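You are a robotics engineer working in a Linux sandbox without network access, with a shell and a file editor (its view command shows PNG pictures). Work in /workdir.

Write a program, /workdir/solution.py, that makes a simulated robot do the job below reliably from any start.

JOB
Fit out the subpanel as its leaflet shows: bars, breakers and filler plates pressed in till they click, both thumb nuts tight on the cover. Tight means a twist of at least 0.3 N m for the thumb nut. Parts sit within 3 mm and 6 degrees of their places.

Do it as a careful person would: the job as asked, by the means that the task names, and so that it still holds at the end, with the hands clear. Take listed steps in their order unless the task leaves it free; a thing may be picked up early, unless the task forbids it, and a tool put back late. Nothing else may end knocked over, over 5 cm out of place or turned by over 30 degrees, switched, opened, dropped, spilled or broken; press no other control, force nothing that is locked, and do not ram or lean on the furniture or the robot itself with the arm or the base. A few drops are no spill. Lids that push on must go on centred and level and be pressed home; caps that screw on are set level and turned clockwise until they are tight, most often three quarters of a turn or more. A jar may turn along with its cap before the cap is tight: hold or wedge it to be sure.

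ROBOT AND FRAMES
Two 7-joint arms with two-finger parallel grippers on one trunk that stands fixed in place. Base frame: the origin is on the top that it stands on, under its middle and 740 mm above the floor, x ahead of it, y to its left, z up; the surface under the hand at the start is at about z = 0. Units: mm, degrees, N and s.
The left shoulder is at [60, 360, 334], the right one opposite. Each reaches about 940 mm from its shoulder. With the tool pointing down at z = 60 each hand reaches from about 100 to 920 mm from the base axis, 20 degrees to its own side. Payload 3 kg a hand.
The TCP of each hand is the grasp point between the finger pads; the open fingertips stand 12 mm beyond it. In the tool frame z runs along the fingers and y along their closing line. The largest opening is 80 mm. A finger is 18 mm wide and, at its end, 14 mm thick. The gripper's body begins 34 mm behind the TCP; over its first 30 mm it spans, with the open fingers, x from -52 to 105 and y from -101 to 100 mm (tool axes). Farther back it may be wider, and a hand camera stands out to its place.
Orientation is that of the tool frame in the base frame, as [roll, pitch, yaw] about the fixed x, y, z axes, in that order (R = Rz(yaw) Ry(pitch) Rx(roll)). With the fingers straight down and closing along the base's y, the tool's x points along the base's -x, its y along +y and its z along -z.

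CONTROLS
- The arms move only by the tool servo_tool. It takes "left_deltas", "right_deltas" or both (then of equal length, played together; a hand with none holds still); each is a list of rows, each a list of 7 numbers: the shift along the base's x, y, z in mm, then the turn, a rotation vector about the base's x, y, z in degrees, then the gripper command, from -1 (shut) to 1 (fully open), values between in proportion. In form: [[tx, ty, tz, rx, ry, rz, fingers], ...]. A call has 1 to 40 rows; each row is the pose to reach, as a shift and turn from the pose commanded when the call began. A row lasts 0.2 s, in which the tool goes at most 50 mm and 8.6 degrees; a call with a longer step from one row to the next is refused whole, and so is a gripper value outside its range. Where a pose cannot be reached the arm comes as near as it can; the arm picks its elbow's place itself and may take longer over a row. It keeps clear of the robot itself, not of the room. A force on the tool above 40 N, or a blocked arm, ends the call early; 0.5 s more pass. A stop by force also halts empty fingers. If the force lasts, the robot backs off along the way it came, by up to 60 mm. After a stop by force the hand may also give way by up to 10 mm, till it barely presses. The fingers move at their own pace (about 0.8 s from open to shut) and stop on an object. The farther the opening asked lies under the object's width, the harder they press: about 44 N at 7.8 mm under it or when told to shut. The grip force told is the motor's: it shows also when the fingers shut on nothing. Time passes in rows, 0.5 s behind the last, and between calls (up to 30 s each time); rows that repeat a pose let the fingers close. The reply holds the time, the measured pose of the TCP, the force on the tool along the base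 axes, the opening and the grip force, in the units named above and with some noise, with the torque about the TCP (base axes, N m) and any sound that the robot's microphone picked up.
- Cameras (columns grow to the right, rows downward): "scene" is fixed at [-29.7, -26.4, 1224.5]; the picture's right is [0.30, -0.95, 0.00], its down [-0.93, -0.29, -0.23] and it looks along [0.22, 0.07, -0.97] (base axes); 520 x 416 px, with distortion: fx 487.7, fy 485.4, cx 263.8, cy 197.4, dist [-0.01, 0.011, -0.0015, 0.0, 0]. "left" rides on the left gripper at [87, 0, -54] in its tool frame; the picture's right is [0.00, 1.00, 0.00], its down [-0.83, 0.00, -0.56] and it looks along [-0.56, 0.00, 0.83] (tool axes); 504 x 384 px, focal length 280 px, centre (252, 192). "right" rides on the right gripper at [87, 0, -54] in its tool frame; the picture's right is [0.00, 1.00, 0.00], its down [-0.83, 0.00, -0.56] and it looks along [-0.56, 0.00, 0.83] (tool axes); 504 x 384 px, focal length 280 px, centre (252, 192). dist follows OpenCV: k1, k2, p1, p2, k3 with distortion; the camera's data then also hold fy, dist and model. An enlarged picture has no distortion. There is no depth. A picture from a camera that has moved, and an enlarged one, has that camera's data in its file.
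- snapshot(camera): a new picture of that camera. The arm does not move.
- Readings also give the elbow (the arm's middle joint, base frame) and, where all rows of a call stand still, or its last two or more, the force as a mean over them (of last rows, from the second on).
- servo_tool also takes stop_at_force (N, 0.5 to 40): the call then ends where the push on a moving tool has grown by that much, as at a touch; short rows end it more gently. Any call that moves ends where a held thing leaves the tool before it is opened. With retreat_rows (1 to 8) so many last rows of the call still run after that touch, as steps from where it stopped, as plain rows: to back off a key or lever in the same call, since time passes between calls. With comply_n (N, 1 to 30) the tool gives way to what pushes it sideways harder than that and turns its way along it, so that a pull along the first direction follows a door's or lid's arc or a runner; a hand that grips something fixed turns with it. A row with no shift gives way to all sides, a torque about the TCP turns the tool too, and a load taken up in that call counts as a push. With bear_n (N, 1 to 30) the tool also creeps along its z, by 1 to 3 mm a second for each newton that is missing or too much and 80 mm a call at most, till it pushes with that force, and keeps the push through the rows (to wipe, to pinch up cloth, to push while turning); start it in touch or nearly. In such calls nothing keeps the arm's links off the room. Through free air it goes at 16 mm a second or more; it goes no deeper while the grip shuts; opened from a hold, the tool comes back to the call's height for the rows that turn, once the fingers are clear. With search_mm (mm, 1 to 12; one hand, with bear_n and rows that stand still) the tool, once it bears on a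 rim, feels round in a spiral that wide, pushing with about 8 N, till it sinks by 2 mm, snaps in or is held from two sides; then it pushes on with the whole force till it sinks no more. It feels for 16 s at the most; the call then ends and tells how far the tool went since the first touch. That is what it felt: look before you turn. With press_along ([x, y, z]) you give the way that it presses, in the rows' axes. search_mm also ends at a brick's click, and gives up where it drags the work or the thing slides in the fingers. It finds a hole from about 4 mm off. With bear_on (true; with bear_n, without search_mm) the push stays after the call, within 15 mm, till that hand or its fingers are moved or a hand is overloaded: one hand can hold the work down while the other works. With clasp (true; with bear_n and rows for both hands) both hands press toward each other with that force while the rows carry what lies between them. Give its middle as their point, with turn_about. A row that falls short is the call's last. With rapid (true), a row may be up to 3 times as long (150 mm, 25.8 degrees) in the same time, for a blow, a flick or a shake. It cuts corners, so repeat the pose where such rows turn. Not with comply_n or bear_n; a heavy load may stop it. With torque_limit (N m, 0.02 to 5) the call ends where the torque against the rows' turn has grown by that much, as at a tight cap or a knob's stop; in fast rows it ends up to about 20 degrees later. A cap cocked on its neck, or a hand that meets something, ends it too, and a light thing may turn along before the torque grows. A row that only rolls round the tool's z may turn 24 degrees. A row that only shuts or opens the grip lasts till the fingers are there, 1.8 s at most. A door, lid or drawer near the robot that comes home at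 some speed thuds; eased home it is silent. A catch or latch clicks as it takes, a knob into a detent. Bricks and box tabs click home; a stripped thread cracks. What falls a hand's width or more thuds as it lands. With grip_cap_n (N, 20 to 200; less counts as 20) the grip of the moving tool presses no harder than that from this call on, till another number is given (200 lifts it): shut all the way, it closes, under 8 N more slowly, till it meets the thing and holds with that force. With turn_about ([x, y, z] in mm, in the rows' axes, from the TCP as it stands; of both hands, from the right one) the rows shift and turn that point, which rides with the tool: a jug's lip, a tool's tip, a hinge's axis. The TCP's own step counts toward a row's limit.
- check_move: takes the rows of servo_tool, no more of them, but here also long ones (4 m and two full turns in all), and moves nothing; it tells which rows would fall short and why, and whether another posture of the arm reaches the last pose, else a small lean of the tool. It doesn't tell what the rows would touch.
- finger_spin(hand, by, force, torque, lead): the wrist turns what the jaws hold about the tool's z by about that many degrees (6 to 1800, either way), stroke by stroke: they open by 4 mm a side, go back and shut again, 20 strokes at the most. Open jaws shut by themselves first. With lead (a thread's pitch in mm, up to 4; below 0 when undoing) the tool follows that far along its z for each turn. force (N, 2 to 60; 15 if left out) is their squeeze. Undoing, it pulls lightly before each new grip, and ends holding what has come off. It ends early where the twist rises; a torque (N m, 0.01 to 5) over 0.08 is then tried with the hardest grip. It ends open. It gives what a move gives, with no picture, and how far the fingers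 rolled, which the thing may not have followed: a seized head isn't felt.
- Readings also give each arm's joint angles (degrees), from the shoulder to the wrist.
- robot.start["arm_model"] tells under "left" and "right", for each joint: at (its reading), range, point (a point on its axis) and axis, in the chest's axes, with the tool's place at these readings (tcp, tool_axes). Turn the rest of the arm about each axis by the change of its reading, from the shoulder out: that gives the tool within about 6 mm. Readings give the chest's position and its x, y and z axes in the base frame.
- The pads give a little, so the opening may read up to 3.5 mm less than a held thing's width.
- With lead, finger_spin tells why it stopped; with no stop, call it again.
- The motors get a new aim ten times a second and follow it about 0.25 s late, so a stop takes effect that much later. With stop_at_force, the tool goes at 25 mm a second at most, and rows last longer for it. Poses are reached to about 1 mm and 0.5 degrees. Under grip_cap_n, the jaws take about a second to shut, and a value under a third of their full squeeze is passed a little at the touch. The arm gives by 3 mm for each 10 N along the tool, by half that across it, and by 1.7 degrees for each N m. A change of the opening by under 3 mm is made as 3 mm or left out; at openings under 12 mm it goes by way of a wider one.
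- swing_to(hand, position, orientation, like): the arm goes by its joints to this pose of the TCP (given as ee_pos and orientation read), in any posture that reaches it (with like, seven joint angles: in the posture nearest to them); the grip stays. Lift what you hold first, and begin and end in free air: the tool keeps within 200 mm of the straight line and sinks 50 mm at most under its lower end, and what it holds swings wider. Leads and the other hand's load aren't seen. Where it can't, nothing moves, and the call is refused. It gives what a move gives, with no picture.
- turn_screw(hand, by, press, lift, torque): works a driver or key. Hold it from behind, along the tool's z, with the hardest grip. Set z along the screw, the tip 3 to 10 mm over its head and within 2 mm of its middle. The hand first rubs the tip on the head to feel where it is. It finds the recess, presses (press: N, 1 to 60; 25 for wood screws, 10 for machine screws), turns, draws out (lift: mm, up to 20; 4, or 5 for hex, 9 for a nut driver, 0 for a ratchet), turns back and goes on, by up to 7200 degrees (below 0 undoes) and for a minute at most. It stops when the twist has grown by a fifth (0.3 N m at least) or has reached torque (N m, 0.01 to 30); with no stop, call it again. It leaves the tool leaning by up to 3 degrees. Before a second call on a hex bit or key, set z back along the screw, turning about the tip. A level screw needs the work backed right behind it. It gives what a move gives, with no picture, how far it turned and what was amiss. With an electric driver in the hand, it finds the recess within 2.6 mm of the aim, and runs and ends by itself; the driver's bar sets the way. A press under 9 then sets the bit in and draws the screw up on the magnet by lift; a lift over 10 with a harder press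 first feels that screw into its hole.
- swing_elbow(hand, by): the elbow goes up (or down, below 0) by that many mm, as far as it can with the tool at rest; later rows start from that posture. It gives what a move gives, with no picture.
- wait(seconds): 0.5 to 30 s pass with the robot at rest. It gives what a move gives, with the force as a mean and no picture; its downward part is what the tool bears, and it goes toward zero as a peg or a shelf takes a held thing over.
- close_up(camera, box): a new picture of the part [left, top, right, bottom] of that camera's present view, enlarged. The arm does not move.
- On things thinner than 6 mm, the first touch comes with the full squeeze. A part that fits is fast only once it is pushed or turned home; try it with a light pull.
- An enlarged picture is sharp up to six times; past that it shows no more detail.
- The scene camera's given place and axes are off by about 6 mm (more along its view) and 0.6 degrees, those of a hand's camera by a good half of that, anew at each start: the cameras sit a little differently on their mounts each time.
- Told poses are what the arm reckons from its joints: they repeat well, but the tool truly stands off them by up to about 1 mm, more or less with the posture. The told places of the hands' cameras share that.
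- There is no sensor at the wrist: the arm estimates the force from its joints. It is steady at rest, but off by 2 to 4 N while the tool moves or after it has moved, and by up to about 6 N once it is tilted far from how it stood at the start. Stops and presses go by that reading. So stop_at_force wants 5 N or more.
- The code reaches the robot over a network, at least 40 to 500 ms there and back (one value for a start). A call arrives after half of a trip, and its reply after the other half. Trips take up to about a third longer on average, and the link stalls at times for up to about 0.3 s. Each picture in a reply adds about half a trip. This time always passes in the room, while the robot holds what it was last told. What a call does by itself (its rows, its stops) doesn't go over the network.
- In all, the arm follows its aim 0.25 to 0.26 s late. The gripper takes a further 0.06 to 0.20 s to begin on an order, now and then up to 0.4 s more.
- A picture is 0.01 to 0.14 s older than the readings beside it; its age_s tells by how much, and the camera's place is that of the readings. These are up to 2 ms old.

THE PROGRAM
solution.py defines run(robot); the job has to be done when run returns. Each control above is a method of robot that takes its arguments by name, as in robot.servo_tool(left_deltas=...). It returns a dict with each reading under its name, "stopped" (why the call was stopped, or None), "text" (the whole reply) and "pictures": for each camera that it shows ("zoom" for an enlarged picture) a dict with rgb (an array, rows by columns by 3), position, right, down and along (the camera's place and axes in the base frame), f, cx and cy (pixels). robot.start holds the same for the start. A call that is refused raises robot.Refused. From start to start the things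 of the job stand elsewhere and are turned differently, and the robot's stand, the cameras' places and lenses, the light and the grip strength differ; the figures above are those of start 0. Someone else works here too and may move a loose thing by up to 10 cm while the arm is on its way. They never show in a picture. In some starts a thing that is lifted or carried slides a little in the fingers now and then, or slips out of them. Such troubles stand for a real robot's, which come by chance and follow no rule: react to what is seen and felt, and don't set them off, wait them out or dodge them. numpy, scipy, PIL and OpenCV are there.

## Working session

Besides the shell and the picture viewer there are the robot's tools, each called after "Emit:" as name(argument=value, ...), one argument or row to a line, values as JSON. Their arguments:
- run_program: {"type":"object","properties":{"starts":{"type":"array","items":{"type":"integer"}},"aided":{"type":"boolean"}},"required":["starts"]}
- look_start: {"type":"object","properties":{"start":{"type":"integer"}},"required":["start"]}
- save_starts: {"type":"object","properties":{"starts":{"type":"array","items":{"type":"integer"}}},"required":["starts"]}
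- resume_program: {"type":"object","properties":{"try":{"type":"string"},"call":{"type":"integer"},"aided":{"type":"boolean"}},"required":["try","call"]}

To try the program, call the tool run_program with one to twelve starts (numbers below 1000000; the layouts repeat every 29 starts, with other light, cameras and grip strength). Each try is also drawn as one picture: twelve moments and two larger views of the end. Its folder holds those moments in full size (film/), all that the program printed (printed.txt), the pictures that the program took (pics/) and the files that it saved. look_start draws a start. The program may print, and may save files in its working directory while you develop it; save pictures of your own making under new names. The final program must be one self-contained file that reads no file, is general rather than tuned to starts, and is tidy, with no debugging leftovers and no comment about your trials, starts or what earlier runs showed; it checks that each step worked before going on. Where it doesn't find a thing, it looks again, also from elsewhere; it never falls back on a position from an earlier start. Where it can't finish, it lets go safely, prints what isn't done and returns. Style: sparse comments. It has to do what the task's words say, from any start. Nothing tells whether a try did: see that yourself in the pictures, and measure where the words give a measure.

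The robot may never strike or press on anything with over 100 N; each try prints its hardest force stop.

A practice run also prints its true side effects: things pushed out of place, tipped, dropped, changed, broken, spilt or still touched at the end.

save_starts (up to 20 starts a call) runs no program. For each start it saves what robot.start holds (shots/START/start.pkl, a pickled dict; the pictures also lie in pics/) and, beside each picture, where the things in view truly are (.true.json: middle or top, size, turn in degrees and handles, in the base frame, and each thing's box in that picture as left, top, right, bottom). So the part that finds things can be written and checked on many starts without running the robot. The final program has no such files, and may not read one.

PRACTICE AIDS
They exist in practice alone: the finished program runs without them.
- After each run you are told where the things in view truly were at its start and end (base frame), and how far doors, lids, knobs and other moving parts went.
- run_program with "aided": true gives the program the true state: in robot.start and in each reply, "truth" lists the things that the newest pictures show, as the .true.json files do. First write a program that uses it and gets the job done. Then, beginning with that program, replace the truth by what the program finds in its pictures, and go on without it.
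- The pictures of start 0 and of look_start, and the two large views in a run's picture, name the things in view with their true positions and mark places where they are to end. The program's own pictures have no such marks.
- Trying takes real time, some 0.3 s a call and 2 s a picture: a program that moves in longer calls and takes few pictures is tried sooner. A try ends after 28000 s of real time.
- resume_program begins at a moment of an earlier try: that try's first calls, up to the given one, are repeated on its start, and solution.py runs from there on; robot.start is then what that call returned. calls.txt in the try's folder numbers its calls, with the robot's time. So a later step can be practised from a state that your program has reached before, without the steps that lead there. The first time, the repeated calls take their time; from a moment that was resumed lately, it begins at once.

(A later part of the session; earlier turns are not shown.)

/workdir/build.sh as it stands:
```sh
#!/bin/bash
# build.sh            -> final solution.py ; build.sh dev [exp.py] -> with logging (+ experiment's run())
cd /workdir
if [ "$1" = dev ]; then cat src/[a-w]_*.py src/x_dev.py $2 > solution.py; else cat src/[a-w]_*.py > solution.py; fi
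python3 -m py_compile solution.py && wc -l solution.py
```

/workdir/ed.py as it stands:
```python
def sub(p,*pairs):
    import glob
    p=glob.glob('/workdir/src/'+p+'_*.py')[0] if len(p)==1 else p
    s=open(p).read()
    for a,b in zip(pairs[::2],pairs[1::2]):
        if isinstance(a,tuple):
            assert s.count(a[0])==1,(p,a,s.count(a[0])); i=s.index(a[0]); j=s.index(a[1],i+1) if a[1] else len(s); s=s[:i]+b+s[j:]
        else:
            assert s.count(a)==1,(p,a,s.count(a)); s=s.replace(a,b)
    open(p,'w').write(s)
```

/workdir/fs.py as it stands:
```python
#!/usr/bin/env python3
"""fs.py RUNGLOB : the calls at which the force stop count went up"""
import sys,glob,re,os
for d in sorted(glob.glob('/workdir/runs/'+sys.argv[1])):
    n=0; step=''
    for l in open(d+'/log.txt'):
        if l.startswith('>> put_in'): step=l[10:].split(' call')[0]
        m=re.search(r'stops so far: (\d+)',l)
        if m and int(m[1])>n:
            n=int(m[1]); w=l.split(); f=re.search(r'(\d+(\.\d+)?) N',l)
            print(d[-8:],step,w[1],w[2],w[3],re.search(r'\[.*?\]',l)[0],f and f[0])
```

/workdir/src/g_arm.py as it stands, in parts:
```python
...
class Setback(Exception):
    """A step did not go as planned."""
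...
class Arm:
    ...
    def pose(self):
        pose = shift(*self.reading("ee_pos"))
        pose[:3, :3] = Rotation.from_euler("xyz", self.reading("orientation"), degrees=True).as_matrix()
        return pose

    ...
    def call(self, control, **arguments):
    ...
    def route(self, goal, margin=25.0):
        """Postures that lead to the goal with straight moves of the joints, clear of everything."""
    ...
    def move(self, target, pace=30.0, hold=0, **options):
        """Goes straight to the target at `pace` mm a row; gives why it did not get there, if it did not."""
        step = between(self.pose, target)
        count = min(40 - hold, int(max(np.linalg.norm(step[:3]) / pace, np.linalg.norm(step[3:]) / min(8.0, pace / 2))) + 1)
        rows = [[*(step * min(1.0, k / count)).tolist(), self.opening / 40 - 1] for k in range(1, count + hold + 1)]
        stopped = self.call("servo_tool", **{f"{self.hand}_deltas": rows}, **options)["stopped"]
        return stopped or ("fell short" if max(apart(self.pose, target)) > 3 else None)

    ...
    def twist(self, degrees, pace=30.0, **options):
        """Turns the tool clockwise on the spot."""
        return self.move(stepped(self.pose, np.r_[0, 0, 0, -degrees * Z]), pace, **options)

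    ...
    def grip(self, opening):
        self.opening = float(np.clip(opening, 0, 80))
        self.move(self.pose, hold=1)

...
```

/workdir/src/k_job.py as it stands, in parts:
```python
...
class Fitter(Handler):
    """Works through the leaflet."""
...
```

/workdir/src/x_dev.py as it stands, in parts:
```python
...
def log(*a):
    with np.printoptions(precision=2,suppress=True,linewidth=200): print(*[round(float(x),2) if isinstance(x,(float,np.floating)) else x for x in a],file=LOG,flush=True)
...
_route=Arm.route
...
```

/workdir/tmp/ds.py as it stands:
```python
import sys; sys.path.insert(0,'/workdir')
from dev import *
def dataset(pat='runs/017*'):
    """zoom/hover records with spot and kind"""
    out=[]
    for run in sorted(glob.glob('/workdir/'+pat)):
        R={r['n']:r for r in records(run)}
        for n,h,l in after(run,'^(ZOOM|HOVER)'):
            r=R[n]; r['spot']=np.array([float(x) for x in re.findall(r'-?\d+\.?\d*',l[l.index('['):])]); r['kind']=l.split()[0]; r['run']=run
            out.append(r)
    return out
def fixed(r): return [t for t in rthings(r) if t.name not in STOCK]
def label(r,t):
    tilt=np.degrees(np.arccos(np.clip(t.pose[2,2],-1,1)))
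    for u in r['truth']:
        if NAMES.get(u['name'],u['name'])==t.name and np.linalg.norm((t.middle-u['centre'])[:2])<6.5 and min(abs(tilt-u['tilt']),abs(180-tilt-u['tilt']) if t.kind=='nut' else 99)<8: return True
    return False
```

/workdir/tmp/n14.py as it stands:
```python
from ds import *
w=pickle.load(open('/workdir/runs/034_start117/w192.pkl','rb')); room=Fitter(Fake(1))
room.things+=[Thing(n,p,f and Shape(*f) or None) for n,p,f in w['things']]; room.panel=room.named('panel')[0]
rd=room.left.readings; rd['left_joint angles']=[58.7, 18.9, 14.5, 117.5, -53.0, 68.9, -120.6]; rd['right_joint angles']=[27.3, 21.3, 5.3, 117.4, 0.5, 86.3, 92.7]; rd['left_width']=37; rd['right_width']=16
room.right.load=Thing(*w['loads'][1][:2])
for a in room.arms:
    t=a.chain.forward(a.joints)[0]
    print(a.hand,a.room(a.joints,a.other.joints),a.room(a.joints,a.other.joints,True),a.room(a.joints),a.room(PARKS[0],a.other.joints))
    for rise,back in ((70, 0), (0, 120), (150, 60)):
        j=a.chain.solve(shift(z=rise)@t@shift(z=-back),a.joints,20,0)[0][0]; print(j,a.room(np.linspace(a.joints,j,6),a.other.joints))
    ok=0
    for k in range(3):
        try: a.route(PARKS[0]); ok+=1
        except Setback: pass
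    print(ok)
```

```bash
cd /workdir && export OMP_NUM_THREADS=1; python3 - <<'E'
from ed import sub
sub('h','if share > 0.7:','if share > 0.75:')
sub('g','def route(self, goal):','def route(self, goal, margin=25.0):','wanted = np.minimum(25, self','wanted = np.minimum(margin, self','> np.minimum(25, grown.min(1))','> np.minimum(margin, grown.min(1))',
'''        raise Setback(f"no clear way''','''        if margin > 10:
            return self.route(goal, margin - 9)
        raise Setback(f"no clear way''')
sub('x','''def route(s,goal):
    try: return _route(s,goal)''','''def route(s,goal,m=25.0):
    if m<25: log('TIGHTROUTE',s.hand,m)
    try: return _route(s,goal,m)''')
E
cd tmp; time python3 n14.py | grep -v "^\["; cd ..; grep -n "SLIP" runs/034_start134/log.txt | cut -c1-20; L=$(grep -n "SLIP" runs/034_start134/log.txt | tail -1 | cut -d: -f1); sed -n "$((L-30)),$((L+2))p" runs/034_start134/log.txt | sed 's/stops so far[^N]*N//' | cut -c1-290 | sed 's/\[ *-\?[0-9]*\. .*\.\]//; s/  */ /g'
```

```text
left [16.42] [45.63] [31.62] [40.]
0
right [16.43] [45.63] [40.] [19.47]
3
1283:SLIP right 40.7
1402:SLIP left 41.0 
# 1068 l move<twist<screw_on 2257.1 [304.7 -50.6 86.6] F [-3.6 0.7 0.7] w 25.6 T [0.07 0.07 0.18] {'torque_limit': 0.35}
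# 1069 l move<grip<screw_on 2258.4 [305.9 -50.8 86.8] F [-1.4 0.3 0.5] w 35.6 T [0.31 0.13 0.26] 
# 1070 l move<twist<screw_on 2263.7 [306.2 -51.1 87.1] F [-0.1 1. 0.3] w 35.6 T [0.08 0.23 0.21] 
# 1071 l move<grip<screw_on 2265.0 [305.2 -51.7 87.1] F [-2.5 0. 0.2] w 25.8 T [0.17 0.2 0.18] 
# 1072 l move<twist<screw_on 2270.8 [304.7 -50.8 86.6] F [-4.8 0.4 0.4] w 25.8 T [ 0.07 -0.12 0.3 ] {'torque_limit': 0.35}
# 1073 l move<grip<screw_on 2272.6 [305.8 -50.8 86.7] F [-2.1 0.9 -0.4] w 34.8 T [ 0.21 -0.1 0.3 ] 
# 1074 l move<twist<screw_on 2277.9 [306.1 -51. 86.7] F [-0.2 0.6 0.1] w 34.8 T [0.04 0.1 0.3 ] 
# 1075 l move<grip<screw_on 2279.2 [305.4 -51.5 86.8] F [-2.1 -0.1 0.4] w 26.1 T [0.06 0.27 0.2 ] 
# 1076 l move<twist<screw_on 2285.4 [305.2 -51.2 86.4] F [-2.9 -0.6 0.4] w 25.9 T [ 0.49 -0.32 0.02] {'torque_limit': 0.35} stopped in row 22 (left hand): the torque grew by the amount asked; the commanded pose is now the measured one
# 1077 l move<grip<screw_on 2286.7 [305.2 -51.2 86.4] F [-1.6 -0.6 0. ] w 34.9 T [0.19 0.02 0.12] 
# 1078 l move<twist<screw_on 2292.0 [305.1 -51.4 86. ] F [-0.5 1.3 -0.5] w 34.9 T [0.24 0.11 0.14] 
# 1079 l move<grip<screw_on 2293.3 [305.3 -51.3 86. ] F [-0.2 1.9 0.3] w 25.5 T [0.1 0.39 0.06] 
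# 1080 l move<twist<screw_on 2294.4 [305.4 -51.6 86. ] F {'torque_limit': 0.35} stopped in row 3 (left hand): the torque grew by the amount asked; the commanded pose is now the measured one
# 1081 l move<grip<screw_on 2295.7 [305.4 -51.6 85.9] F [-1.5 0. 0.2] w 35.5 T [ 0.14 -0.12 0.22] 
# 1082 l move<twist<screw_on 2296.8 [305.2 -51.3 85.9] F [-0.3 -0.8 -0.3] w 35.5 T [0.31 0.08 0.21] 
# 1083 l move<grip<screw_on 2298.1 [305.2 -51.3 85.7] F [-1.5 -1.4 -0.2] w 25.7 T [ 0.5 -0.27 0.22] 
# 1084 l move<twist<screw_on 2299.2 [305.3 -51.5 85.7] F [-0.3 0.3 -0.1] w 25.6 T [ 0.02 0.5 -0.02] {'torque_limit': 0.35} stopped in row 3 (left hand): the torque grew by the amount asked; the commanded pose is now the measured one
# 1085 l move<grip<screw_on 2300.4 [305.3 -51.5 85.7] F [-1.3 0.6 -0.5] w 35.5 T [0.12 0.22 0.21] 
# 1086 l move<twist<screw_on 2302.7 [305.2 -51.3 85.5] F [-0.2 0.5 0.7] w 35.5 T [0.22 0.13 0.24] 
# 1087 l move<twist<screw_on 2303.8 [305.1 -51.5 85.4] F [-0.1 -0.7 -0.5] w 35.5 T [0.19 0.13 0.32] 
# 1088 l screw_on<seat<g 2305.5 {'seconds': 1}
# 1089 l move<grip<screw_on 2306.8 [305.1 -51.2 85.4] F [-0.5 1.6 -0.2] w 26.0 T [0.11 0.03 0.41] 
# 1090 l screw_on<seat<g 2308.5 [305.1 -51.2 85.4] F [-0.6 2.1 0.4] w 26.0 T [ 0.21 -0.01 0.47] {'seconds': 1}
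# 1091 l move<twist<screw_on 2309.8 
# 1092 l move<twist<screw_on 2311.0 [305.2 -51.3 85.4] F [-1.5 0.2 -0.2] w 25.7 T [-0.09 0.11 0.35] 
# 1093 l move<twist<screw_on 2312.4 [305.5 -51.6 85.4] F 
# 1094 l move<twist<screw_on 2313.6 [305.6 -51.8 85.4] F [ 1.9 -1.7 -0.5] w 25.7 T 
# 1095 l screw_on<seat<g 2315.3 [305.6 -51.8 85.4] F [ 2.7 -0.9 -0.6] w 25.7 T [-0.17 0.44 0.29] {'seconds': 1}
# 1096 l move<grip<screw_on 2316.6 [305.4 -51.5 86.2] F 
# 1097 l screw_on<seat<g 2318.3 [305.5 -51.5 86.1] F {'seconds': 1}
SLIP left 41.0 [0.31, 0.47, 0.23, 0.35, 0.68, 0.68, 0.29, 0.25]
# 1098 l move<dip<__exit__ 2320.8 [305.1 -51.1 180.6] F [-1.3 -0.3 -0.2] w 35.7 
>> put_in filler plate call 1098 t 2320.8
real	0m42.695s
user	0m41.798s
sys	0m0.722s
```

```bash
cd /workdir && grep "torque grew" runs/034_start132/log.txt | sed 's/\(^# [0-9]* .\).*\(stopped in row [0-9]*\).*/\1 \2/' | tr '\n' ';'; grep "torque grew" runs/034_start132/log.txt | tail -1 | cut -c1-150; cat > tmp/e17.py <<'E'
def _run(robot):
    f=Fitter(robot); arm=f.right; arm.opening=35
    def yaw():
        r=robot.snapshot(camera='right'); return [(t['yaw'],t['centre'][2]) for t in r['truth'] if t['name']=='thumb nut' and abs(t['centre'][1]-arm.pose[1,3])<20]
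    def ex(r): return [l for l in r['text'].split('\n') if l and not l.startswith(('t:','left_','right_','chest','left joints','right joints','stops so'))]
    print([t for t in robot.snapshot(camera='right')['truth'] if t['name']=='thumb nut'][:1])
    for tq in (0.3,0.4,0.6):
        r=arm.call('finger_spin',hand='right',by=90,torque=tq,lead=1); print(tq,ex(r),yaw())
E
./build.sh dev tmp/e17.py
```

```text
# 815 r stopped in row 8;# 819 r stopped in row 4;# 823 r stopped in row 3;# 899 r stopped in row 4;# 927 r stopped in row 16;# 931 r stopped in row 7;# 935 r stopped in row 5;# 935 r move<twist<screw_on 1885.8 [305.1  48.9  85.5] F [2.2 1.6 0.9] w 25.8 T [-0.25  0.11 -0.11] [ 32.  18.  24. 141. -18.  24. -32.] {'torque_limi
2145 solution.py
```

Emit:
resume_program(
  try="034_start132",
  call=936,
  aided=true,
)

```text
start 132: the program ran to its end; ended at 1929 s after 7 calls; force stops 1, the hardest at 52 N; side effects: none; picture: runs/035_start132/film.png
truly, at the start (base frame, mm): subpanel cover middle [232.0, 569.0, 31.0], turned -18.0 degrees; white neutral bar middle [489.0, 289.0, 7.0], turned -9.0 degrees; green ground bar middle [126.0, 65.0, 7.0], turned 141.0 degrees; white main breaker middle [190.0, -96.0, 25.0], turned -6.0 degrees; red breaker middle [323.0, -191.0, 12.0], turned -44.0 degrees; blue breaker middle [107.0, -212.0, 12.0], turned 143.0 degrees; blue breaker middle [442.0, -114.0, 12.0], turned 0.0 degrees; yellow breaker middle [324.0, -29.0, 12.0], turned -103.0 degrees; red breaker middle [610.0, -61.0, 12.0], turned 32.0 degrees; blue breaker middle [512.0, -276.0, 12.0], turned 65.0 degrees; filler plate middle [382.0, -327.0, 11.0], turned 176.0 degrees; filler plate middle [211.0, -313.0, 11.0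], turned -158.0 degrees; thumb nut middle [454.0, 183.0, 9.0], turned 115.0 degrees; thumb nut middle [515.0, 217.0, 9.0], turned -99.0 degrees; subpanel leaflet middle [664.0, 240.0, 133.0], turned -90.0 degrees; cover rest middle [292.0, 535.0, 9.0], turned -81.0 degrees
truly, at the end (base frame, mm): subpanel cover middle [325.0, 199.0, 75.0], turned -90.0 degrees; white neutral bar middle [273.0, 266.0, 42.0], turned -90.0 degrees; white main breaker middle [353.0, 302.0, 51.0], turned -90.0 degrees; red breaker middle [353.0, 263.0, 51.0], turned -90.0 degrees; blue breaker middle [353.0, 136.0, 51.0], turned -90.0 degrees; blue breaker middle [353.0, 213.0, 51.0], turned -90.0 degrees; yellow breaker middle [353.0, 187.0, 51.0], turned -90.0 degrees; red breaker middle [353.0, 162.0, 51.0], turned -90.0 degrees; blue breaker middle [353.0, 238.0, 51.0], turned -90.0 degrees; filler plate middle [382.0, -327.0, 11.0], turned 176.0 degrees; thumb nut middle [305.0, 49.0, 74.0], turned 89.0 degrees; thumb nut middle [305.0, 351.0, 74.0], turned -175.0 degrees; subpanel leaflet middle [664.0, 240.0, 133.0], turned -90.0 degrees
[{'name': 'thumb nut', 'centre': [305.0, 49.0, 74.0], 'size': [27.0, 27.0, 18.0], 'yaw': 90.0, 'tilt': 0, 'foot_top_z': [65.0, 83.0]}]
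0.3 ['fingers rolled: 90.0', 'strokes: 2'] [(89.0, 74.0)]
0.4 ['fingers rolled: 90.0', 'strokes: 2'] [(89.0, 74.0)]
0.6 ['fingers rolled: 90.0', 'strokes: 2'] [(89.0, 74.0)]
```

```bash
cd /workdir; cat > tmp/e17.py <<'E'
def _run(robot):
    f=Fitter(robot); arm=f.right; arm.opening=35
    def yaw():
        r=robot.snapshot(camera='right'); return [t['yaw'] for t in r['truth'] if t['name']=='thumb nut' and abs(t['centre'][1]-arm.pose[1,3])<20]
    def ex(r): return [l for l in r['text'].split('\n') if l and not l.startswith(('t:','left_','right_','chest','left joints','right joints','stops so'))]
    arm.twist(-40); start=arm.pose
    for z in (86,82,79):
        start[2,3]=z; out=[]
        for tq in (0.3,0.4,0.5,0.6,0.8):
            arm.move(start,hold=1); arm.grip(0); arm.call('wait',seconds=1); s=arm.twist(60,16,torque_limit=tq); arm.grip(35)
            out.append((tq,s and s[:7],*yaw()))
        print(z,out)
        if z!=82:
            for tq in (0.35,0.6):
                arm.move(start,hold=1); r=arm.call('finger_spin',hand='right',by=90,torque=tq,lead=1,force=60); print(tq,ex(r),yaw())
    print(f.sounds)
E
./build.sh dev tmp/e17.py
```

```text
2153 solution.py
```

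Emit:
resume_program(
  try="034_start132",
  call=936,
  aided=true,
)

```text
start 132: the program ran to its end; ended at 2067 s after 103 calls; force stops 0; side effects: none; picture: runs/036_start132/film.png
truly, at the start (base frame, mm): subpanel cover middle [232.0, 569.0, 31.0], turned -18.0 degrees; white neutral bar middle [489.0, 289.0, 7.0], turned -9.0 degrees; green ground bar middle [126.0, 65.0, 7.0], turned 141.0 degrees; white main breaker middle [190.0, -96.0, 25.0], turned -6.0 degrees; red breaker middle [323.0, -191.0, 12.0], turned -44.0 degrees; blue breaker middle [107.0, -212.0, 12.0], turned 143.0 degrees; blue breaker middle [442.0, -114.0, 12.0], turned 0.0 degrees; yellow breaker middle [324.0, -29.0, 12.0], turned -103.0 degrees; red breaker middle [610.0, -61.0, 12.0], turned 32.0 degrees; blue breaker middle [512.0, -276.0, 12.0], turned 65.0 degrees; filler plate middle [382.0, -327.0, 11.0], turned 176.0 degrees; filler plate middle [211.0, -313.0, 11.0], turned -158.0 degrees; thumb nut middle [454.0, 183.0, 9.0], turned 115.0 degrees; thumb nut middle [515.0, 217.0, 9.0], turned -99.0 degrees; subpanel leaflet middle [664.0, 240.0, 133.0], turned -90.0 degrees; cover rest middle [292.0, 535.0, 9.0], turned -81.0 degrees
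truly, at the end (base frame, mm): subpanel cover middle [325.0, 199.0, 75.0], turned -90.0 degrees; white main breaker middle [353.0, 302.0, 51.0], turned -90.0 degrees; red breaker middle [353.0, 263.0, 51.0], turned -90.0 degrees; blue breaker middle [353.0, 136.0, 51.0], turned -90.0 degrees; blue breaker middle [353.0, 213.0, 51.0], turned -90.0 degrees; yellow breaker middle [353.0, 187.0, 51.0], turned -90.0 degrees; red breaker middle [353.0, 162.0, 51.0], turned -90.0 degrees; blue breaker middle [353.0, 238.0, 51.0], turned -90.0 degrees; filler plate middle [211.0, -313.0, 11.0], turned -158.0 degrees; thumb nut middle [305.0, 49.0, 74.0], turned 79.0 degrees; thumb nut middle [305.0, 351.0, 74.0], turned -175.0 degrees; subpanel leaflet middle [664.0, 240.0, 133.0], turned -90.0 degrees
86 [(0.3, 'stopped', 94.0), (0.4, 'stopped', 89.0), (0.5, None, 85.0), (0.6, None, 85.0), (0.8, None, 84.0)]
0.35 ['fingers rolled: 1.0', 'strokes: 2', 'stopped: the twist at the wrist rose to the torque asked for'] [84.0]
0.6 ['fingers rolled: 90.0', 'strokes: 2'] [83.0]
82 [(0.3, 'stopped', 83.0), (0.4, 'stopped', 83.0), (0.5, 'stopped', 83.0), (0.6, None, 82.0), (0.8, None, 82.0)]
79 [(0.3, 'stopped', 82.0), (0.4, None, 81.0), (0.5, None, 81.0), (0.6, None, 80.0), (0.8, None, 80.0)]
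0.35 ['fingers rolled: 21.0', 'strokes: 2', 'stopped: the twist at the wrist rose to the torque asked for'] [80.0]
0.6 ['fingers rolled: 90.0', 'strokes: 2'] [79.0]
Counter()
```

```bash
cd /workdir && wc -l src/*.py && cat src/k_job.py
```

```text
    71 src/a_head.py
    82 src/b_kin.py
   215 src/c_shapes.py
   237 src/d_view.py
   248 src/e_find.py
    42 src/f_clear.py
   266 src/g_arm.py
   186 src/h_room.py
   238 src/i_grasp.py
   186 src/j_hands.py
   259 src/k_job.py
   107 src/x_dev.py
  2137 total


# ---------------------------------------------------------------- the job

# The leaflet's steps: each part, and where it goes in the subpanel's frame.
STEPS = [("white bar", (-HOLDER_X, HOLDER_Y, HOLDER_Z)),
         ("green bar", (HOLDER_X, HOLDER_Y, HOLDER_Z)),
         ("main breaker", (SLOTS[:2].mean(), ROW_Y, PLATE_Z)),
         *[(f"{colour} breaker", (x, ROW_Y, PLATE_Z)) for colour, x in zip(("red", "blue", "blue", "yellow", "red", "blue"), SLOTS[2:])],
         ("cover", (0, 0, RIM_Z + 1)),
         *[("thumb nut", (x, STUD_Y, RIM_Z + 4)) for x in (-STUD_X, STUD_X)],
         *[("filler plate", (x, ROW_Y, RIM_Z - 3.5)) for x in SLOTS[8:]]]
LEAD_IN = {"bar": 14, "breaker": 17, "cover": 28, "nut": 22, "plate": 12}
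PRESS_SPOTS = {"bar": (0, 24), "breaker": (24, 58), "plate": (0, 22)}  # opening of the fingertips, and height on the part
TIGHT, STROKE = 0.35, 170.0


class Fitter(Handler):
    """Works through the leaflet."""

    def __init__(self, robot):
        super().__init__(robot, [name for name, _ in STEPS])
        self.faults, self.latched = [], []

    def puts(self, part, place, choices):
        """The ways in which an arm can put the part in its place with one of these grasps."""
        seats = twins(part.at(self.panel.pose @ shift(*place)))
        return holds(self.arms, [(seat, grasp) for grasp in choices if can_seat(part, grasp) for seat in seats], self.things, 6, 0.2)

    def sight_panel(self, arm, place):
        """The subpanel's pose as this arm sees it from where it stands."""
        view = arm.look(apply(self.panel.pose, place), 200)
        pose, share = fit(self.panel, [view], self.others(self.panel) + [arm.held], (3, 3, 0.3, 0.02, 0.02, 0.3),
                          (4, 3, 2, 1.2, 0.8), self.panel.pose @ shift(*place))
        return pose if share > 0.45 else self.panel.pose

    def aim(self, arm, target):
        """The tool pose that brings the load to the target, as it now sits in the fingers."""
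        self.gauge(arm)
        if not can_seat(arm.load, arm.grasp):
            raise Setback(f"the {arm.load.name} has slid in the fingers")
        return target @ inverse(arm.load.pose)

    def press_home(self, arm, tool):
        snaps = self.sounds["snap"]
        arm.feel(above(tool, -3), 1, 7)
        if arm.pose[2, 3] > tool[2, 3] + 4:
            arm.bear(20, search_mm=3)
        if self.sounds["snap"] == snaps and arm.pose[2, 3] < tool[2, 3] + 4:
            arm.bear(30)
        arm.ease()
        if self.sounds["snap"] == snaps or arm.pose[2, 3] > tool[2, 3] + 8:
            raise Setback(f"the {arm.load.name} did not click")

    def lay_on(self, arm, tool):
        arm.feel(above(tool, -3), 1, 7)
        if arm.pose[2, 3] > tool[2, 3] + 4:
            arm.bear(12, search_mm=4)
        arm.ease()
        if arm.pose[2, 3] > tool[2, 3] + 4:
            raise Setback("the cover did not go over the studs")
        arm.feel(shift(*1.5 * self.panel.pose[:3, 0]) @ arm.pose, 0.5, 6)  # its play goes to the side of the filler plates
        arm.ease()

    def screw_on(self, arm, tool):
        stud = (tool @ arm.load.pose)[:2, 3]
        arm.feel(above(tool, 5), 0.5, 6)
        arm.bear(10, search_mm=3)
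        arm.twist(90, 16, bear_n=6, turn_about=(arm.held.middle - arm.pose[:3, 3]).tolist())
        arm.ease()
        self.gauge(arm)
        if arm.held.pose[2, 3] > STUD_TOP - 5:
            raise Setback("the thumb nut did not go onto its stud")
        nut = self.release(arm, 9)
        spare = arm.chain.high[6] - 20 - arm.joints[6] - STROKE
        start = turn(Z, np.clip(-spare, 90, STROKE) + between(DOWN, arm.pose)[5]) @ DOWN
        start[:3, 3] = *(stud + nut.middle[:2]) / 2, RIM_Z + 25.5  # the fingertips pass over the breakers
        for _ in range(2):
            arm.move(start, hold=1)
        tight = 0
        for _ in range(25):
            arm.grip(0)
            if arm.width < 20:
                self.doubts.append(nut)
                raise Setback("the thumb nut came off its stud")
            stopped = arm.twist(STROKE, torque_limit=TIGHT)
            arm.grip(35)
            tight = tight + 1 if "torque" in (stopped or "") else 0
            if tight == 3:
                return
            arm.twist(-between(arm.pose, start)[5], hold=1)
        self.faults.append("a thumb nut was not felt to get tight")

    def seat(self, put, place):
        arm, part, kind = put.arm, put.arm.load, put.arm.load.kind
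        with self.working(arm, put.pose @ inverse(arm.load.pose)):
            self.aim(arm, put.pose)
            panel = self.sight_panel(arm, place)
            target = panel @ inverse(self.panel.pose) @ put.pose
            aside = shift(*3 * panel[:3, 0] * (kind in ("breaker", "plate")))
            for height in (75, LEAD_IN[kind] + 5):
                arm.feel(above(aside @ target @ inverse(arm.load.pose), height), hold=1)
            tool = self.aim(arm, target)
            arm.feel(above(tool, LEAD_IN[kind]), 2, 15, hold=2)
            if arm.pose[2, 3] > tool[2, 3] + LEAD_IN[kind] + 8:
                raise Setback(f"something is in the way of the {arm.load.name}")
            {"cover": self.lay_on, "nut": self.screw_on}.get(kind, self.press_home)(arm, tool)
            if arm.load:
                self.release(arm, 8)
            self.panel.shape = self.panel.shape.joined(part.shape, place)
            self.wanted[part.name] -= 1
            if kind in PRESS_SPOTS:
                self.latched.append(part.at(target))

    def next_moves(self, name, arm, grasp, puts):
        """How many more grasps the part needs before it goes in, and the next one, unless the part is first set down."""
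        for put in puts:
            if put.arm is arm and put.grasp is grasp:
                return 0, put
        if stands_it_up(name, grasp):
            return 1, None
        if name.endswith("breaker"):
            return 2, None
        upright = Thing(name, np.eye(4))
        stands = [Hold(2, arm.other, take, upright.pose) for take in grasps(name) if can_seat(upright, take)]
        for (moves, takes), least in itertools.product(((1.6, puts), (2.6, stands)), (12, 7, 3)):
            for take in takes:
                if take.arm is not arm and elbow_room(grasp, take.grasp) > least:
                    return moves - least / 20, take
        return 3, None

    def best_pick(self, part, puts):
        found = picks(self.arms, part, grasps(part.name) + top_grasps(part, SKEWS), self.others(part), 2.5)
        for pick in found if puts else ():
            moves, put = self.next_moves(part.name, pick.arm, pick.grasp.square or pick.grasp, puts)
            pick.cost += 5 * moves + (put or puts[0]).cost
        return min(found, key=COST, default=None)

    def restage(self, arm, puts):
        """Sets the load down so that the next grasp is as good as can be."""
        part, upright, spots = arm.load, stands_it_up(arm.load.name, arm.grasp), self.free_spots(arm.load)
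        rests = [rest for rest, _ in RESTS.get(part.kind, [(np.eye(4), 1)]) if np.abs(rest).max(0).min() > 0.97]
        as_held, found = DOWN @ part.pose, []
        for rest in [*rests, as_held]:
            if found and (upright or rest is as_held):
                break
            poses = [squared(part.at(settled(part.shape, twin @ shift(*-part.shape.middle)))) for twin in twins(part.at(rest))[:2]]
            if rest is as_held:
                poses = [max(above(rest, 14), settled(part.shape, rest), key=lambda pose: pose[2, 3])]
            poses = np.array([shift(*spot[:2]) @ turn(Z, yaw) @ pose for spot in spots for yaw in range(0, 360, 30) for pose in poses])
            poses = poses[gaps(poses, part.shape, self.others(BENCH)) > 12][:120]
            for drop in holds([arm], [(pose, arm.grasp) for pose in poses], self.things, 14, -1)[:10 if upright else 5]:
                pick = self.best_pick(part.at(drop.pose), puts)
                drop.cost += (pick.cost if pick else 50) + apart(arm.held.pose, drop.pose)[1] / 200
                found.append(drop)
        if not found:
            raise Setback(f"no place to set the {part.name} down")
        self.set_down(arm, min(found, key=COST).pose)

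    def fetch(self, name, puts):
        """Picks up a part of this name, or else slides one to where it can be picked up, or else clears its neighbour away."""
        parts = self.named(name)
        choices = [(pick, part) for part in parts if (pick := self.best_pick(part, puts))]
        if choices:
            return self.pick(*min(choices, key=lambda choice: choice[0].cost))
        for part in parts:
            if way := best_drag(self.arms, part, self.others(part)):
                return self.drag(part, *way)
        for other in sorted(self.named(*KEY_PAINTS), key=lambda other: parts[0].distance(other.middle)):
            if parts[0].distance(other.middle) < 200 and (pick := self.best_pick(other, [])):
                return self.pick(pick, other)
        raise Setback(f"no way to get hold of the {name}")

    def advance(self, name, place):
        """Makes the next move toward putting a part in its place."""
        arm = next((arm for arm in self.arms if arm.load), None)
        if arm:
            self.check_load(arm)
            if arm.load.name != name:
                return self.restage(arm, [])
        puts = self.puts(Thing(name, np.eye(4)), place, grasps(name) + ([arm.grasp] if arm else []))
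        if not arm:
            self.account(name)
            return self.fetch(name, puts)
        moves, put = self.next_moves(name, arm, arm.grasp, puts)
        arm.tries += 1
        if not put or arm.tries > 2:
            self.restage(arm, puts)
        elif moves:
            self.hand_over(arm, put.grasp)
        else:
            self.seat(put, place)

    def press_again(self, part):
        opening, height = PRESS_SPOTS[part.kind]
        ways = [(part.pose, Grasp(shift(z=height + 12) @ turn(Z, yaw) @ DOWN, opening)) for yaw in (0, 180)]
        for press in holds(self.arms, ways, self.things, 0, -3)[:1]:
            arm, tool = press.arm, press.pose @ press.grasp.pose
            with contextlib.suppress(Setback), self.working(arm, tool):
                arm.grip(opening)
                if not arm.feel(above(tool, 16), hold=2) and arm.feel(above(tool, -5), 1, 7):
                    arm.bear(30)
                    arm.ease()

    def unlatched(self):
        return len(self.latched) - self.sounds["snap"] + self.sounds["pop"]

    def secure(self, place):
        """Presses the fitted parts, the nearest first, till as many latches have snapped again as were heard to pop open."""
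        spot = apply(self.panel.pose, place)
        parts = sorted((part for part in self.latched if part.kind != "bar" or self.wanted["cover"]), key=lambda part: part.distance(spot))
        for part in parts[:3] + parts * 2:
            if self.unlatched() > 0:
                self.press_again(part)
        if self.unlatched() > 0:
            self.faults.append("a part was heard to pop loose and did not click in again")
        self.sounds["snap"] += self.unlatched()

    def put_in(self, name, place):
        count, trouble = self.wanted[name], "it took too many moves"
        for arm in self.arms:
            arm.failed, arm.refused = [], []
        self.searches = 0
        for _ in range(30):
            try:
                self.advance(name, place)
            except Setback as setback:
                trouble = setback
            if self.wanted[name] < count:
                return self.secure(place)
        raise Setback(trouble)

    def stand_back(self):
        for arm in self.arms * 4:
            with contextlib.suppress(Setback):
                self.check_load(arm)
                if arm.load:
                    self.restage(arm, [])
        for arm in self.arms:
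            if arm.load:
                with contextlib.suppress(Setback), arm.dip():
                    arm.feel(above(arm.pose, -arm.pose[2, 3]), force=7)
                    self.things.append(self.release(arm))
        for arm in self.arms * 2:
            with contextlib.suppress(Setback):
                arm.park()


def run(robot):
    fitter, steps = Fitter(robot), list(STEPS)
    try:
        fitter.get_bearings()
        while steps:
            fitter.put_in(*steps[0])
            steps.pop(0)
    except Setback as setback:
        fitter.faults.append(f"{setback}, so these are not fitted: {', '.join(name for name, _ in steps)}")
    fitter.stand_back()
    print(f"Not done: {'; '.join(fitter.faults)}." if fitter.faults else "The subpanel is fitted out.")
```

```bash
cd /workdir && ./fs.py '034*' | cut -c1-260 | head -60
```

```text
start123 main breaker 298 l move<bear<press_home [353.2 301.   72.5] 51 N
start123 red breaker 357 r move<bear<press_home [353.4 263.9  73.2] 51 N
start132 green bar 291 l move<bear<press_home [272.7 109.3  44.2] 52 N
start134 filler plate 1162 l move<drag<g [167.  -34.5  34.5] 46 N
start134 filler plate 1173 l move<drag<g [170.9 -43.7  34.3] 46 N
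```

```bash
cd /workdir && cat src/g_arm.py
```

```text
# ---------------------------------------------------------------- one arm

GUARD, FOOT_GUARD, WRIST_GUARDS = 18.0, 22.0, (138, 138, 240)  # the robot refuses to bring its own links any nearer to each other
SWING_FOLD = 159.0  # it swings to no tighter elbow than this, though it servos there
PARKS = np.array([[-55.0, -15, 0, 125, 0, 70, 0], [0, -35, 0, 90, 0, 100, 0]])


class Setback(Exception):
    """A step did not go as planned."""


class Refusal(Setback):
    """The robot declined a call."""


def unfolded(joints):
    return joints + np.maximum(0, joints[..., 3:4] - SWING_FOLD) * (0, 0, 0, -1, 0, 1, 0)


class Arm:
    """An arm with its hand and camera; `load` is the thing held, with its pose in the tool frame."""

    def __init__(self, robot, hand, readings, things, sounds):
        self.robot, self.hand, self.readings, self.things, self.sounds = robot, hand, readings, things, sounds
        self.chain, self.eye = Chain(robot.start, hand), Eye()
        self.opening, self.load, self.grasp, self.other = 80.0, None, None, None
        self.goal, self.refused, self.failed, self.tries = self.joints, [], [], 0

    def reading(self, name):
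        return np.array(self.readings[f"{self.hand}_{name}"], float)

    @property
    def pose(self):
        pose = shift(*self.reading("ee_pos"))
        pose[:3, :3] = Rotation.from_euler("xyz", self.reading("orientation"), degrees=True).as_matrix()
        return pose

    @property
    def joints(self):
        return self.reading("joint angles")

    @property
    def width(self):
        return float(self.reading("width"))

    @property
    def held(self):
        return self.load.at(self.pose @ self.load.pose)

    def call(self, control, **arguments):
        try:
            reply = getattr(self.robot, control)(**arguments)
        except self.robot.Refused as refusal:
            raise Refusal(f"{control} was refused: {refusal}") from refusal
        self.readings.update(reply)
        self.sounds.update(re.findall(r"\w+", " ".join(re.findall("heard:(.*)", reply["text"]))))
        if "would meet" in reply["text"]:
            self.refused.append(self.goal)
        if "left the tool" in (reply["stopped"] or ""):
            self.readings.update(self.robot.wait(seconds=1.5))
        return reply

    def room(self, joints, others=PARKS, working=False):
        """Clearance of each posture from the things, the arm itself and the other arm in the best of its given postures.

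        A working hand may come near the things, so only the links are then kept from them."""
        tools, balls = self.chain.body(joints)
        carried = [Thing("hand", np.eye(4), gripper(round(self.width)))] + ([self.load] if self.load and not working else [])

        def from_balls(middles, radii):
            local = (middles - tools[:, None, :3, 3]) @ tools[:, :3, :3]
            return [(thing.distance(local) - radii).min(1) for thing in carried]

        def from_things(things):
            return [] if working else [gaps(tools @ thing.pose, thing.shape, things) for thing in carried]

        def from_other(posture):
            (tool,), (theirs,) = self.other.chain.body(posture)
            hand, load = Thing("hand", tool, gripper(round(self.other.width))), self.other.load
            shoulder = theirs[:2].mean(0) + np.outer((-160, 160, 0), unit(theirs[1] - theirs[0]))
            return np.min([(np.linalg.norm(balls[:, :, None] - theirs, axis=3) - Chain.RADII[:, None] - Chain.RADII).min((1, 2)) - GUARD,
                           (np.linalg.norm(balls[:, -1:] - shoulder, axis=2) - WRIST_GUARDS).min(1),
                           (hand.distance(balls) - Chain.RADII).min(1), *from_balls(theirs, Chain.RADII),
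                           *from_things([hand, load.at(tool @ load.pose)] if load else [hand])], 0)

        least = [np.max([from_other(posture) for posture in np.atleast_2d(others)], 0),
                 *from_balls(balls[:, :9], Chain.RADII[:9]), *from_things([*self.things, CLUTTER]),
                 gaps(tools, carried[0].shape, FEET, 70) - FOOT_GUARD]
        for thing in self.things:
            if thing.shape.radius > 100:
                first = 5 if thing.name == "arm base" else 0
                least.append((thing.distance(balls[:, first:]) - Chain.RADII[first:]).min(1) - GUARD * (thing is MAST))
        return np.min(least, 0)

    def postures(self, targets, margin=10.0):
        """The easiest clear posture for each target, and its cost (infinite where there is none)."""
        targets = np.asarray(targets)
        seeds = self.chain.seeds(targets)
        best, cost = seeds[0].copy(), np.full(len(targets), np.inf)
        for group, ease in ((seeds[:3], 1.0), (seeds[3:], 0.2)):
            wanted = np.flatnonzero(np.isinf(cost))
            if len(wanted):
                joints, strain = self.chain.solve(np.tile(targets[wanted], (len(group), 1, 1)), group[:, wanted].reshape(-1, 7), ease=ease)
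                for posture, matters in ((joints, True), (unfolded(joints), joints[:, 3] > SWING_FOLD)):
                    some = np.flatnonzero(np.isfinite(strain) & matters)
                    if len(some):
                        strain[some[self.room(posture[some]) < margin]] = np.inf
                for posture in self.refused:
                    strain[np.abs(joints - posture)[:, :6].max(1) < 6] += 40
                strain = (strain + 0.5 * (joints[:, 3] > SWING_FOLD)).reshape(len(group), -1)
                best[wanted], cost[wanted] = joints[strain.argmin(0) * len(wanted) + np.arange(len(wanted))], strain.min(0)
        return best, cost

    def swing(self, joints, pose=None, splits=3):
        """Goes to a posture; a move that the robot refuses is halved, and at last left to the servo."""
        pose = self.chain.forward(joints)[0][0] if pose is None else pose
        orientation = Rotation.from_matrix(pose[:3, :3]).as_euler("xyz", degrees=True)
        try:
            reply = self.call("swing_to", hand=self.hand, position=pose[:3, 3].tolist(), orientation=orientation.tolist(), like=joints.tolist())
        except Refusal:
            if splits:
                self.swing((self.joints + joints) / 2, None, splits - 1)
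                self.swing(joints, pose, splits - 1)
            elif self.move(pose, 15):
                raise
            return
        if reply["stopped"] or apart(self.pose, pose)[0] > 15:
            raise Setback(f"the {self.hand} arm did not get through: {reply['stopped']}")

    def route(self, goal, margin=25.0):
        """Postures that lead to the goal with straight moves of the joints, clear of everything."""
        ends = np.array([self.joints, goal])
        tools = self.chain.forward(ends)[0]
        wanted = np.minimum(margin, self.room(ends, self.other.joints) - 3)

        def leg(a, b):
            return np.linspace(a, b, int(np.abs(b - a).max() / 1.5) + 2)

        def clear(joints):
            grown = wanted + np.maximum(0, np.abs(joints[:, None] - ends).max(2) - 10) / 2
            return self.room(joints, self.other.joints) > np.minimum(margin, grown.min(1))

        if clear(leg(*ends)).all():
            return self.stages(leg(*ends))
        raised = [self.chain.solve(shift(z=rise) @ tools @ shift(z=-back), ends, 20, 0)[0] for rise, back in ((70, 0), (0, 120), (150, 60))]
        tucked = np.array([[end[0], -25, 0, 115, 0, 85, end[6]] for end in ends])
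        stops = np.concatenate([*raised, tucked, [pair.mean(0) for pair in (*raised, tucked)]])
        stops = np.concatenate([stops, *[stops + CHANCE.normal(0, spread, stops.shape) for spread in (8, 15, 25, 40)]])
        stops = np.clip(stops, self.chain.low + 10, self.chain.high - 15)
        stops = np.concatenate([ends, stops[clear(stops)]])
        places = self.chain.forward(stops)[0][:, :3, 3] / (3 if self.load else 20)
        costs, sound = np.abs(stops[:, None] - stops).max(2) + np.linalg.norm(places[:, None] - places, axis=2) + 30, set()
        for _ in range(250):
            onward, way = dijkstra(costs, indices=1, return_predecessors=True)[1], [0]
            while onward[way[-1]] >= 0:
                way.append(onward[way[-1]])
            if way == [0]:
                break
            for a, b in zip(way, way[1:]):
                if (a, b) not in sound and not clear(leg(stops[a], stops[b])).all():
                    costs[a, b] = costs[b, a] = np.inf
                    break
                sound.add((a, b))
            else:
                return [stop for a, b in zip(way, way[1:]) for stop in self.stages(leg(stops[a], stops[b]))]
        if margin > 10:
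            return self.route(goal, margin - 9)
        raise Setback(f"no clear way for the {self.hand} arm")

    def stages(self, leg):
        """Halves a leg till the tool neither strays nor sinks much on any piece."""
        places = self.chain.forward(leg)[0][:, :3, 3]
        stray = np.linalg.norm(places - np.linspace(places[0], places[-1], len(leg)), axis=1).max()
        if stray < 150 and places[:, 2].min() > places[[0, -1], 2].min() - 30:
            return [leg[-1]]
        return self.stages(leg[:len(leg) // 2 + 1]) + self.stages(leg[len(leg) // 2:])

    def travel(self, pose, joints, alone=True):
        if alone:
            park = max(PARKS, key=lambda park: min(self.room(joints, park)[0], 35) - np.abs(park - self.other.joints).max() / 20)
            try:
                self.other.park(park)
            except Setback:
                self.park()
                self.other.park(park)
        if self.joints[3] > SWING_FOLD + 2:
            self.move(self.chain.forward(unfolded(self.joints))[0][0], 12)
        self.goal = joints
        *stops, last = self.route(unfolded(joints))
        for stop in stops:
            self.swing(stop)
        folded = joints[3] > SWING_FOLD
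        self.swing(last, None if folded else pose)
        if folded and self.move(pose, 12):
            raise Setback(f"the {self.hand} arm cannot fold so far")
        self.call("wait", seconds=0.5)

    def park(self, posture=PARKS[0]):
        if np.abs(self.joints - posture).max() > 10:
            self.travel(None, posture, alone=False)

    def move(self, target, pace=30.0, hold=0, **options):
        """Goes straight to the target at `pace` mm a row; gives why it did not get there, if it did not."""
        step = between(self.pose, target)
        count = min(40 - hold, int(max(np.linalg.norm(step[:3]) / pace, np.linalg.norm(step[3:]) / min(8.0, pace / 2))) + 1)
        rows = [[*(step * min(1.0, k / count)).tolist(), self.opening / 40 - 1] for k in range(1, count + hold + 1)]
        stopped = self.call("servo_tool", **{f"{self.hand}_deltas": rows}, **options)["stopped"]
        return stopped or ("fell short" if max(apart(self.pose, target)) > 3 else None)

    def feel(self, target, pace=5.0, force=10.0, hold=0):
        """Goes slowly to the target, or till the tool touches something."""
        return self.move(target, pace, hold, stop_at_force=force)

    def twist(self, degrees, pace=30.0, **options):
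        """Turns the tool clockwise on the spot."""
        return self.move(stepped(self.pose, np.r_[0, 0, 0, -degrees * Z]), pace, **options)

    def bear(self, force, **options):
        self.move(self.pose, hold=12, bear_n=force, press_along=[0, 0, -1], **options)

    @contextlib.contextmanager
    def dip(self):
        """However the work inside ends, the hand then rises to where it was."""
        height = self.pose[2, 3]
        try:
            yield
        finally:
            for _ in range(3):
                if self.pose[2, 3] < height - 4:
                    self.move(above(self.pose, height - self.pose[2, 3]), 12, hold=1)

    def ease(self):
        """Gives way till the tool barely presses."""
        for _ in range(3):
            force = self.reading("wrist_force")
            if np.linalg.norm(force) > 7:
                self.move(shift(*force * (0.2, 0.2, 0.3)) @ self.pose, 5)

    def grip(self, opening):
        self.opening = float(np.clip(opening, 0, 80))
        self.move(self.pose, hold=1)

    def look(self, point=None, size=170.0):
        """A picture of all in sight, or an enlarged one that spans `size` mm round a point."""
        if point is None:
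            return View(self.call("snapshot", camera=self.hand)["pictures"][self.hand], self.eye, self.width)
        lens = self.robot.start["pictures"][self.hand]
        full = np.array(lens["rgb"].shape[1::-1], float)
        local = apply(inverse(self.pose @ Eye.MOUNT @ self.eye.error), point)
        half = full / 2 * np.clip(lens["f"] * size / max(local[2], 1) / full[1], 1 / 6, 1)
        middle = np.clip((lens["cx"], lens["cy"]) + lens["f"] * local[:2] / max(local[2], 1), half, full - half)
        reply = self.call("close_up", camera=self.hand, box=np.r_[middle - half, middle + half].tolist())
        return View(reply["pictures"]["zoom"], self.eye, self.width)

    def face(self, point, distance, yaws=range(0, 360, 45), leans=(6, 20, 34)):
        """Brings the camera to look down at the point, from the handiest of these directions."""
        ways = list(itertools.product(yaws, leans))
        poses = np.array([turn(Z, yaw) @ turn(Y, 34 - lean) @ DOWN for yaw, lean in ways])
        poses[:, :3, 3] = point - (poses @ Eye.MOUNT @ shift(z=distance))[:, :3, 3]
        joints, cost = self.postures(poses, 25)
        cost += np.abs(joints - self.joints).max(1) / 100 + np.array(ways)[:, 1] / 30
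        if np.isinf(cost.min()):
            raise Setback(f"the {self.hand} camera cannot get a view")
        self.travel(poses[cost.argmin()], joints[cost.argmin()])
```

```bash
cd /workdir && cat tmp/e17.py; ls runs 2>/dev/null | tail; ls; cat $(ls -d */036* 036* 2>/dev/null | head -1)/printed.txt | head -60
```

```text
def _run(robot):
    f=Fitter(robot); arm=f.right; arm.opening=35
    def yaw():
        r=robot.snapshot(camera='right'); return [t['yaw'] for t in r['truth'] if t['name']=='thumb nut' and abs(t['centre'][1]-arm.pose[1,3])<20]
    def ex(r): return [l for l in r['text'].split('\n') if l and not l.startswith(('t:','left_','right_','chest','left joints','right joints','stops so'))]
    arm.twist(-40); start=arm.pose
    for z in (86,82,79):
        start[2,3]=z; out=[]
        for tq in (0.3,0.4,0.5,0.6,0.8):
            arm.move(start,hold=1); arm.grip(0); arm.call('wait',seconds=1); s=arm.twist(60,16,torque_limit=tq); arm.grip(35)
            out.append((tq,s and s[:7],*yaw()))
        print(z,out)
        if z!=82:
            for tq in (0.35,0.6):
                arm.move(start,hold=1); r=arm.call('finger_spin',hand='right',by=90,torque=tq,lead=1,force=60); print(tq,ex(r),yaw())
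    print(f.sounds)
034_start123
034_start124
034_start125
034_start132
034_start134
034_start139
034_start142
034_start144
035_start132
036_start132
__pycache__
at.sh
ba.py
bak
base.py
build.sh
cam.py
dev.py
ed.py
fs.py
lg.sh
lg2.sh
log.txt
mont.py
ns.py
pics
pics.pkl
runs
shots
show.py
sm.py
solution.py
src
start0
tmp
vw.py
86 [(0.3, 'stopped', 94.0), (0.4, 'stopped', 89.0), (0.5, None, 85.0), (0.6, None, 85.0), (0.8, None, 84.0)]
0.35 ['fingers rolled: 1.0', 'strokes: 2', 'stopped: the twist at the wrist rose to the torque asked for'] [84.0]
0.6 ['fingers rolled: 90.0', 'strokes: 2'] [83.0]
82 [(0.3, 'stopped', 83.0), (0.4, 'stopped', 83.0), (0.5, 'stopped', 83.0), (0.6, None, 82.0), (0.8, None, 82.0)]
79 [(0.3, 'stopped', 82.0), (0.4, None, 81.0), (0.5, None, 81.0), (0.6, None, 80.0), (0.8, None, 80.0)]
0.35 ['fingers rolled: 21.0', 'strokes: 2', 'stopped: the twist at the wrist rose to the torque asked for'] [80.0]
0.6 ['fingers rolled: 90.0', 'strokes: 2'] [79.0]
Counter()
```

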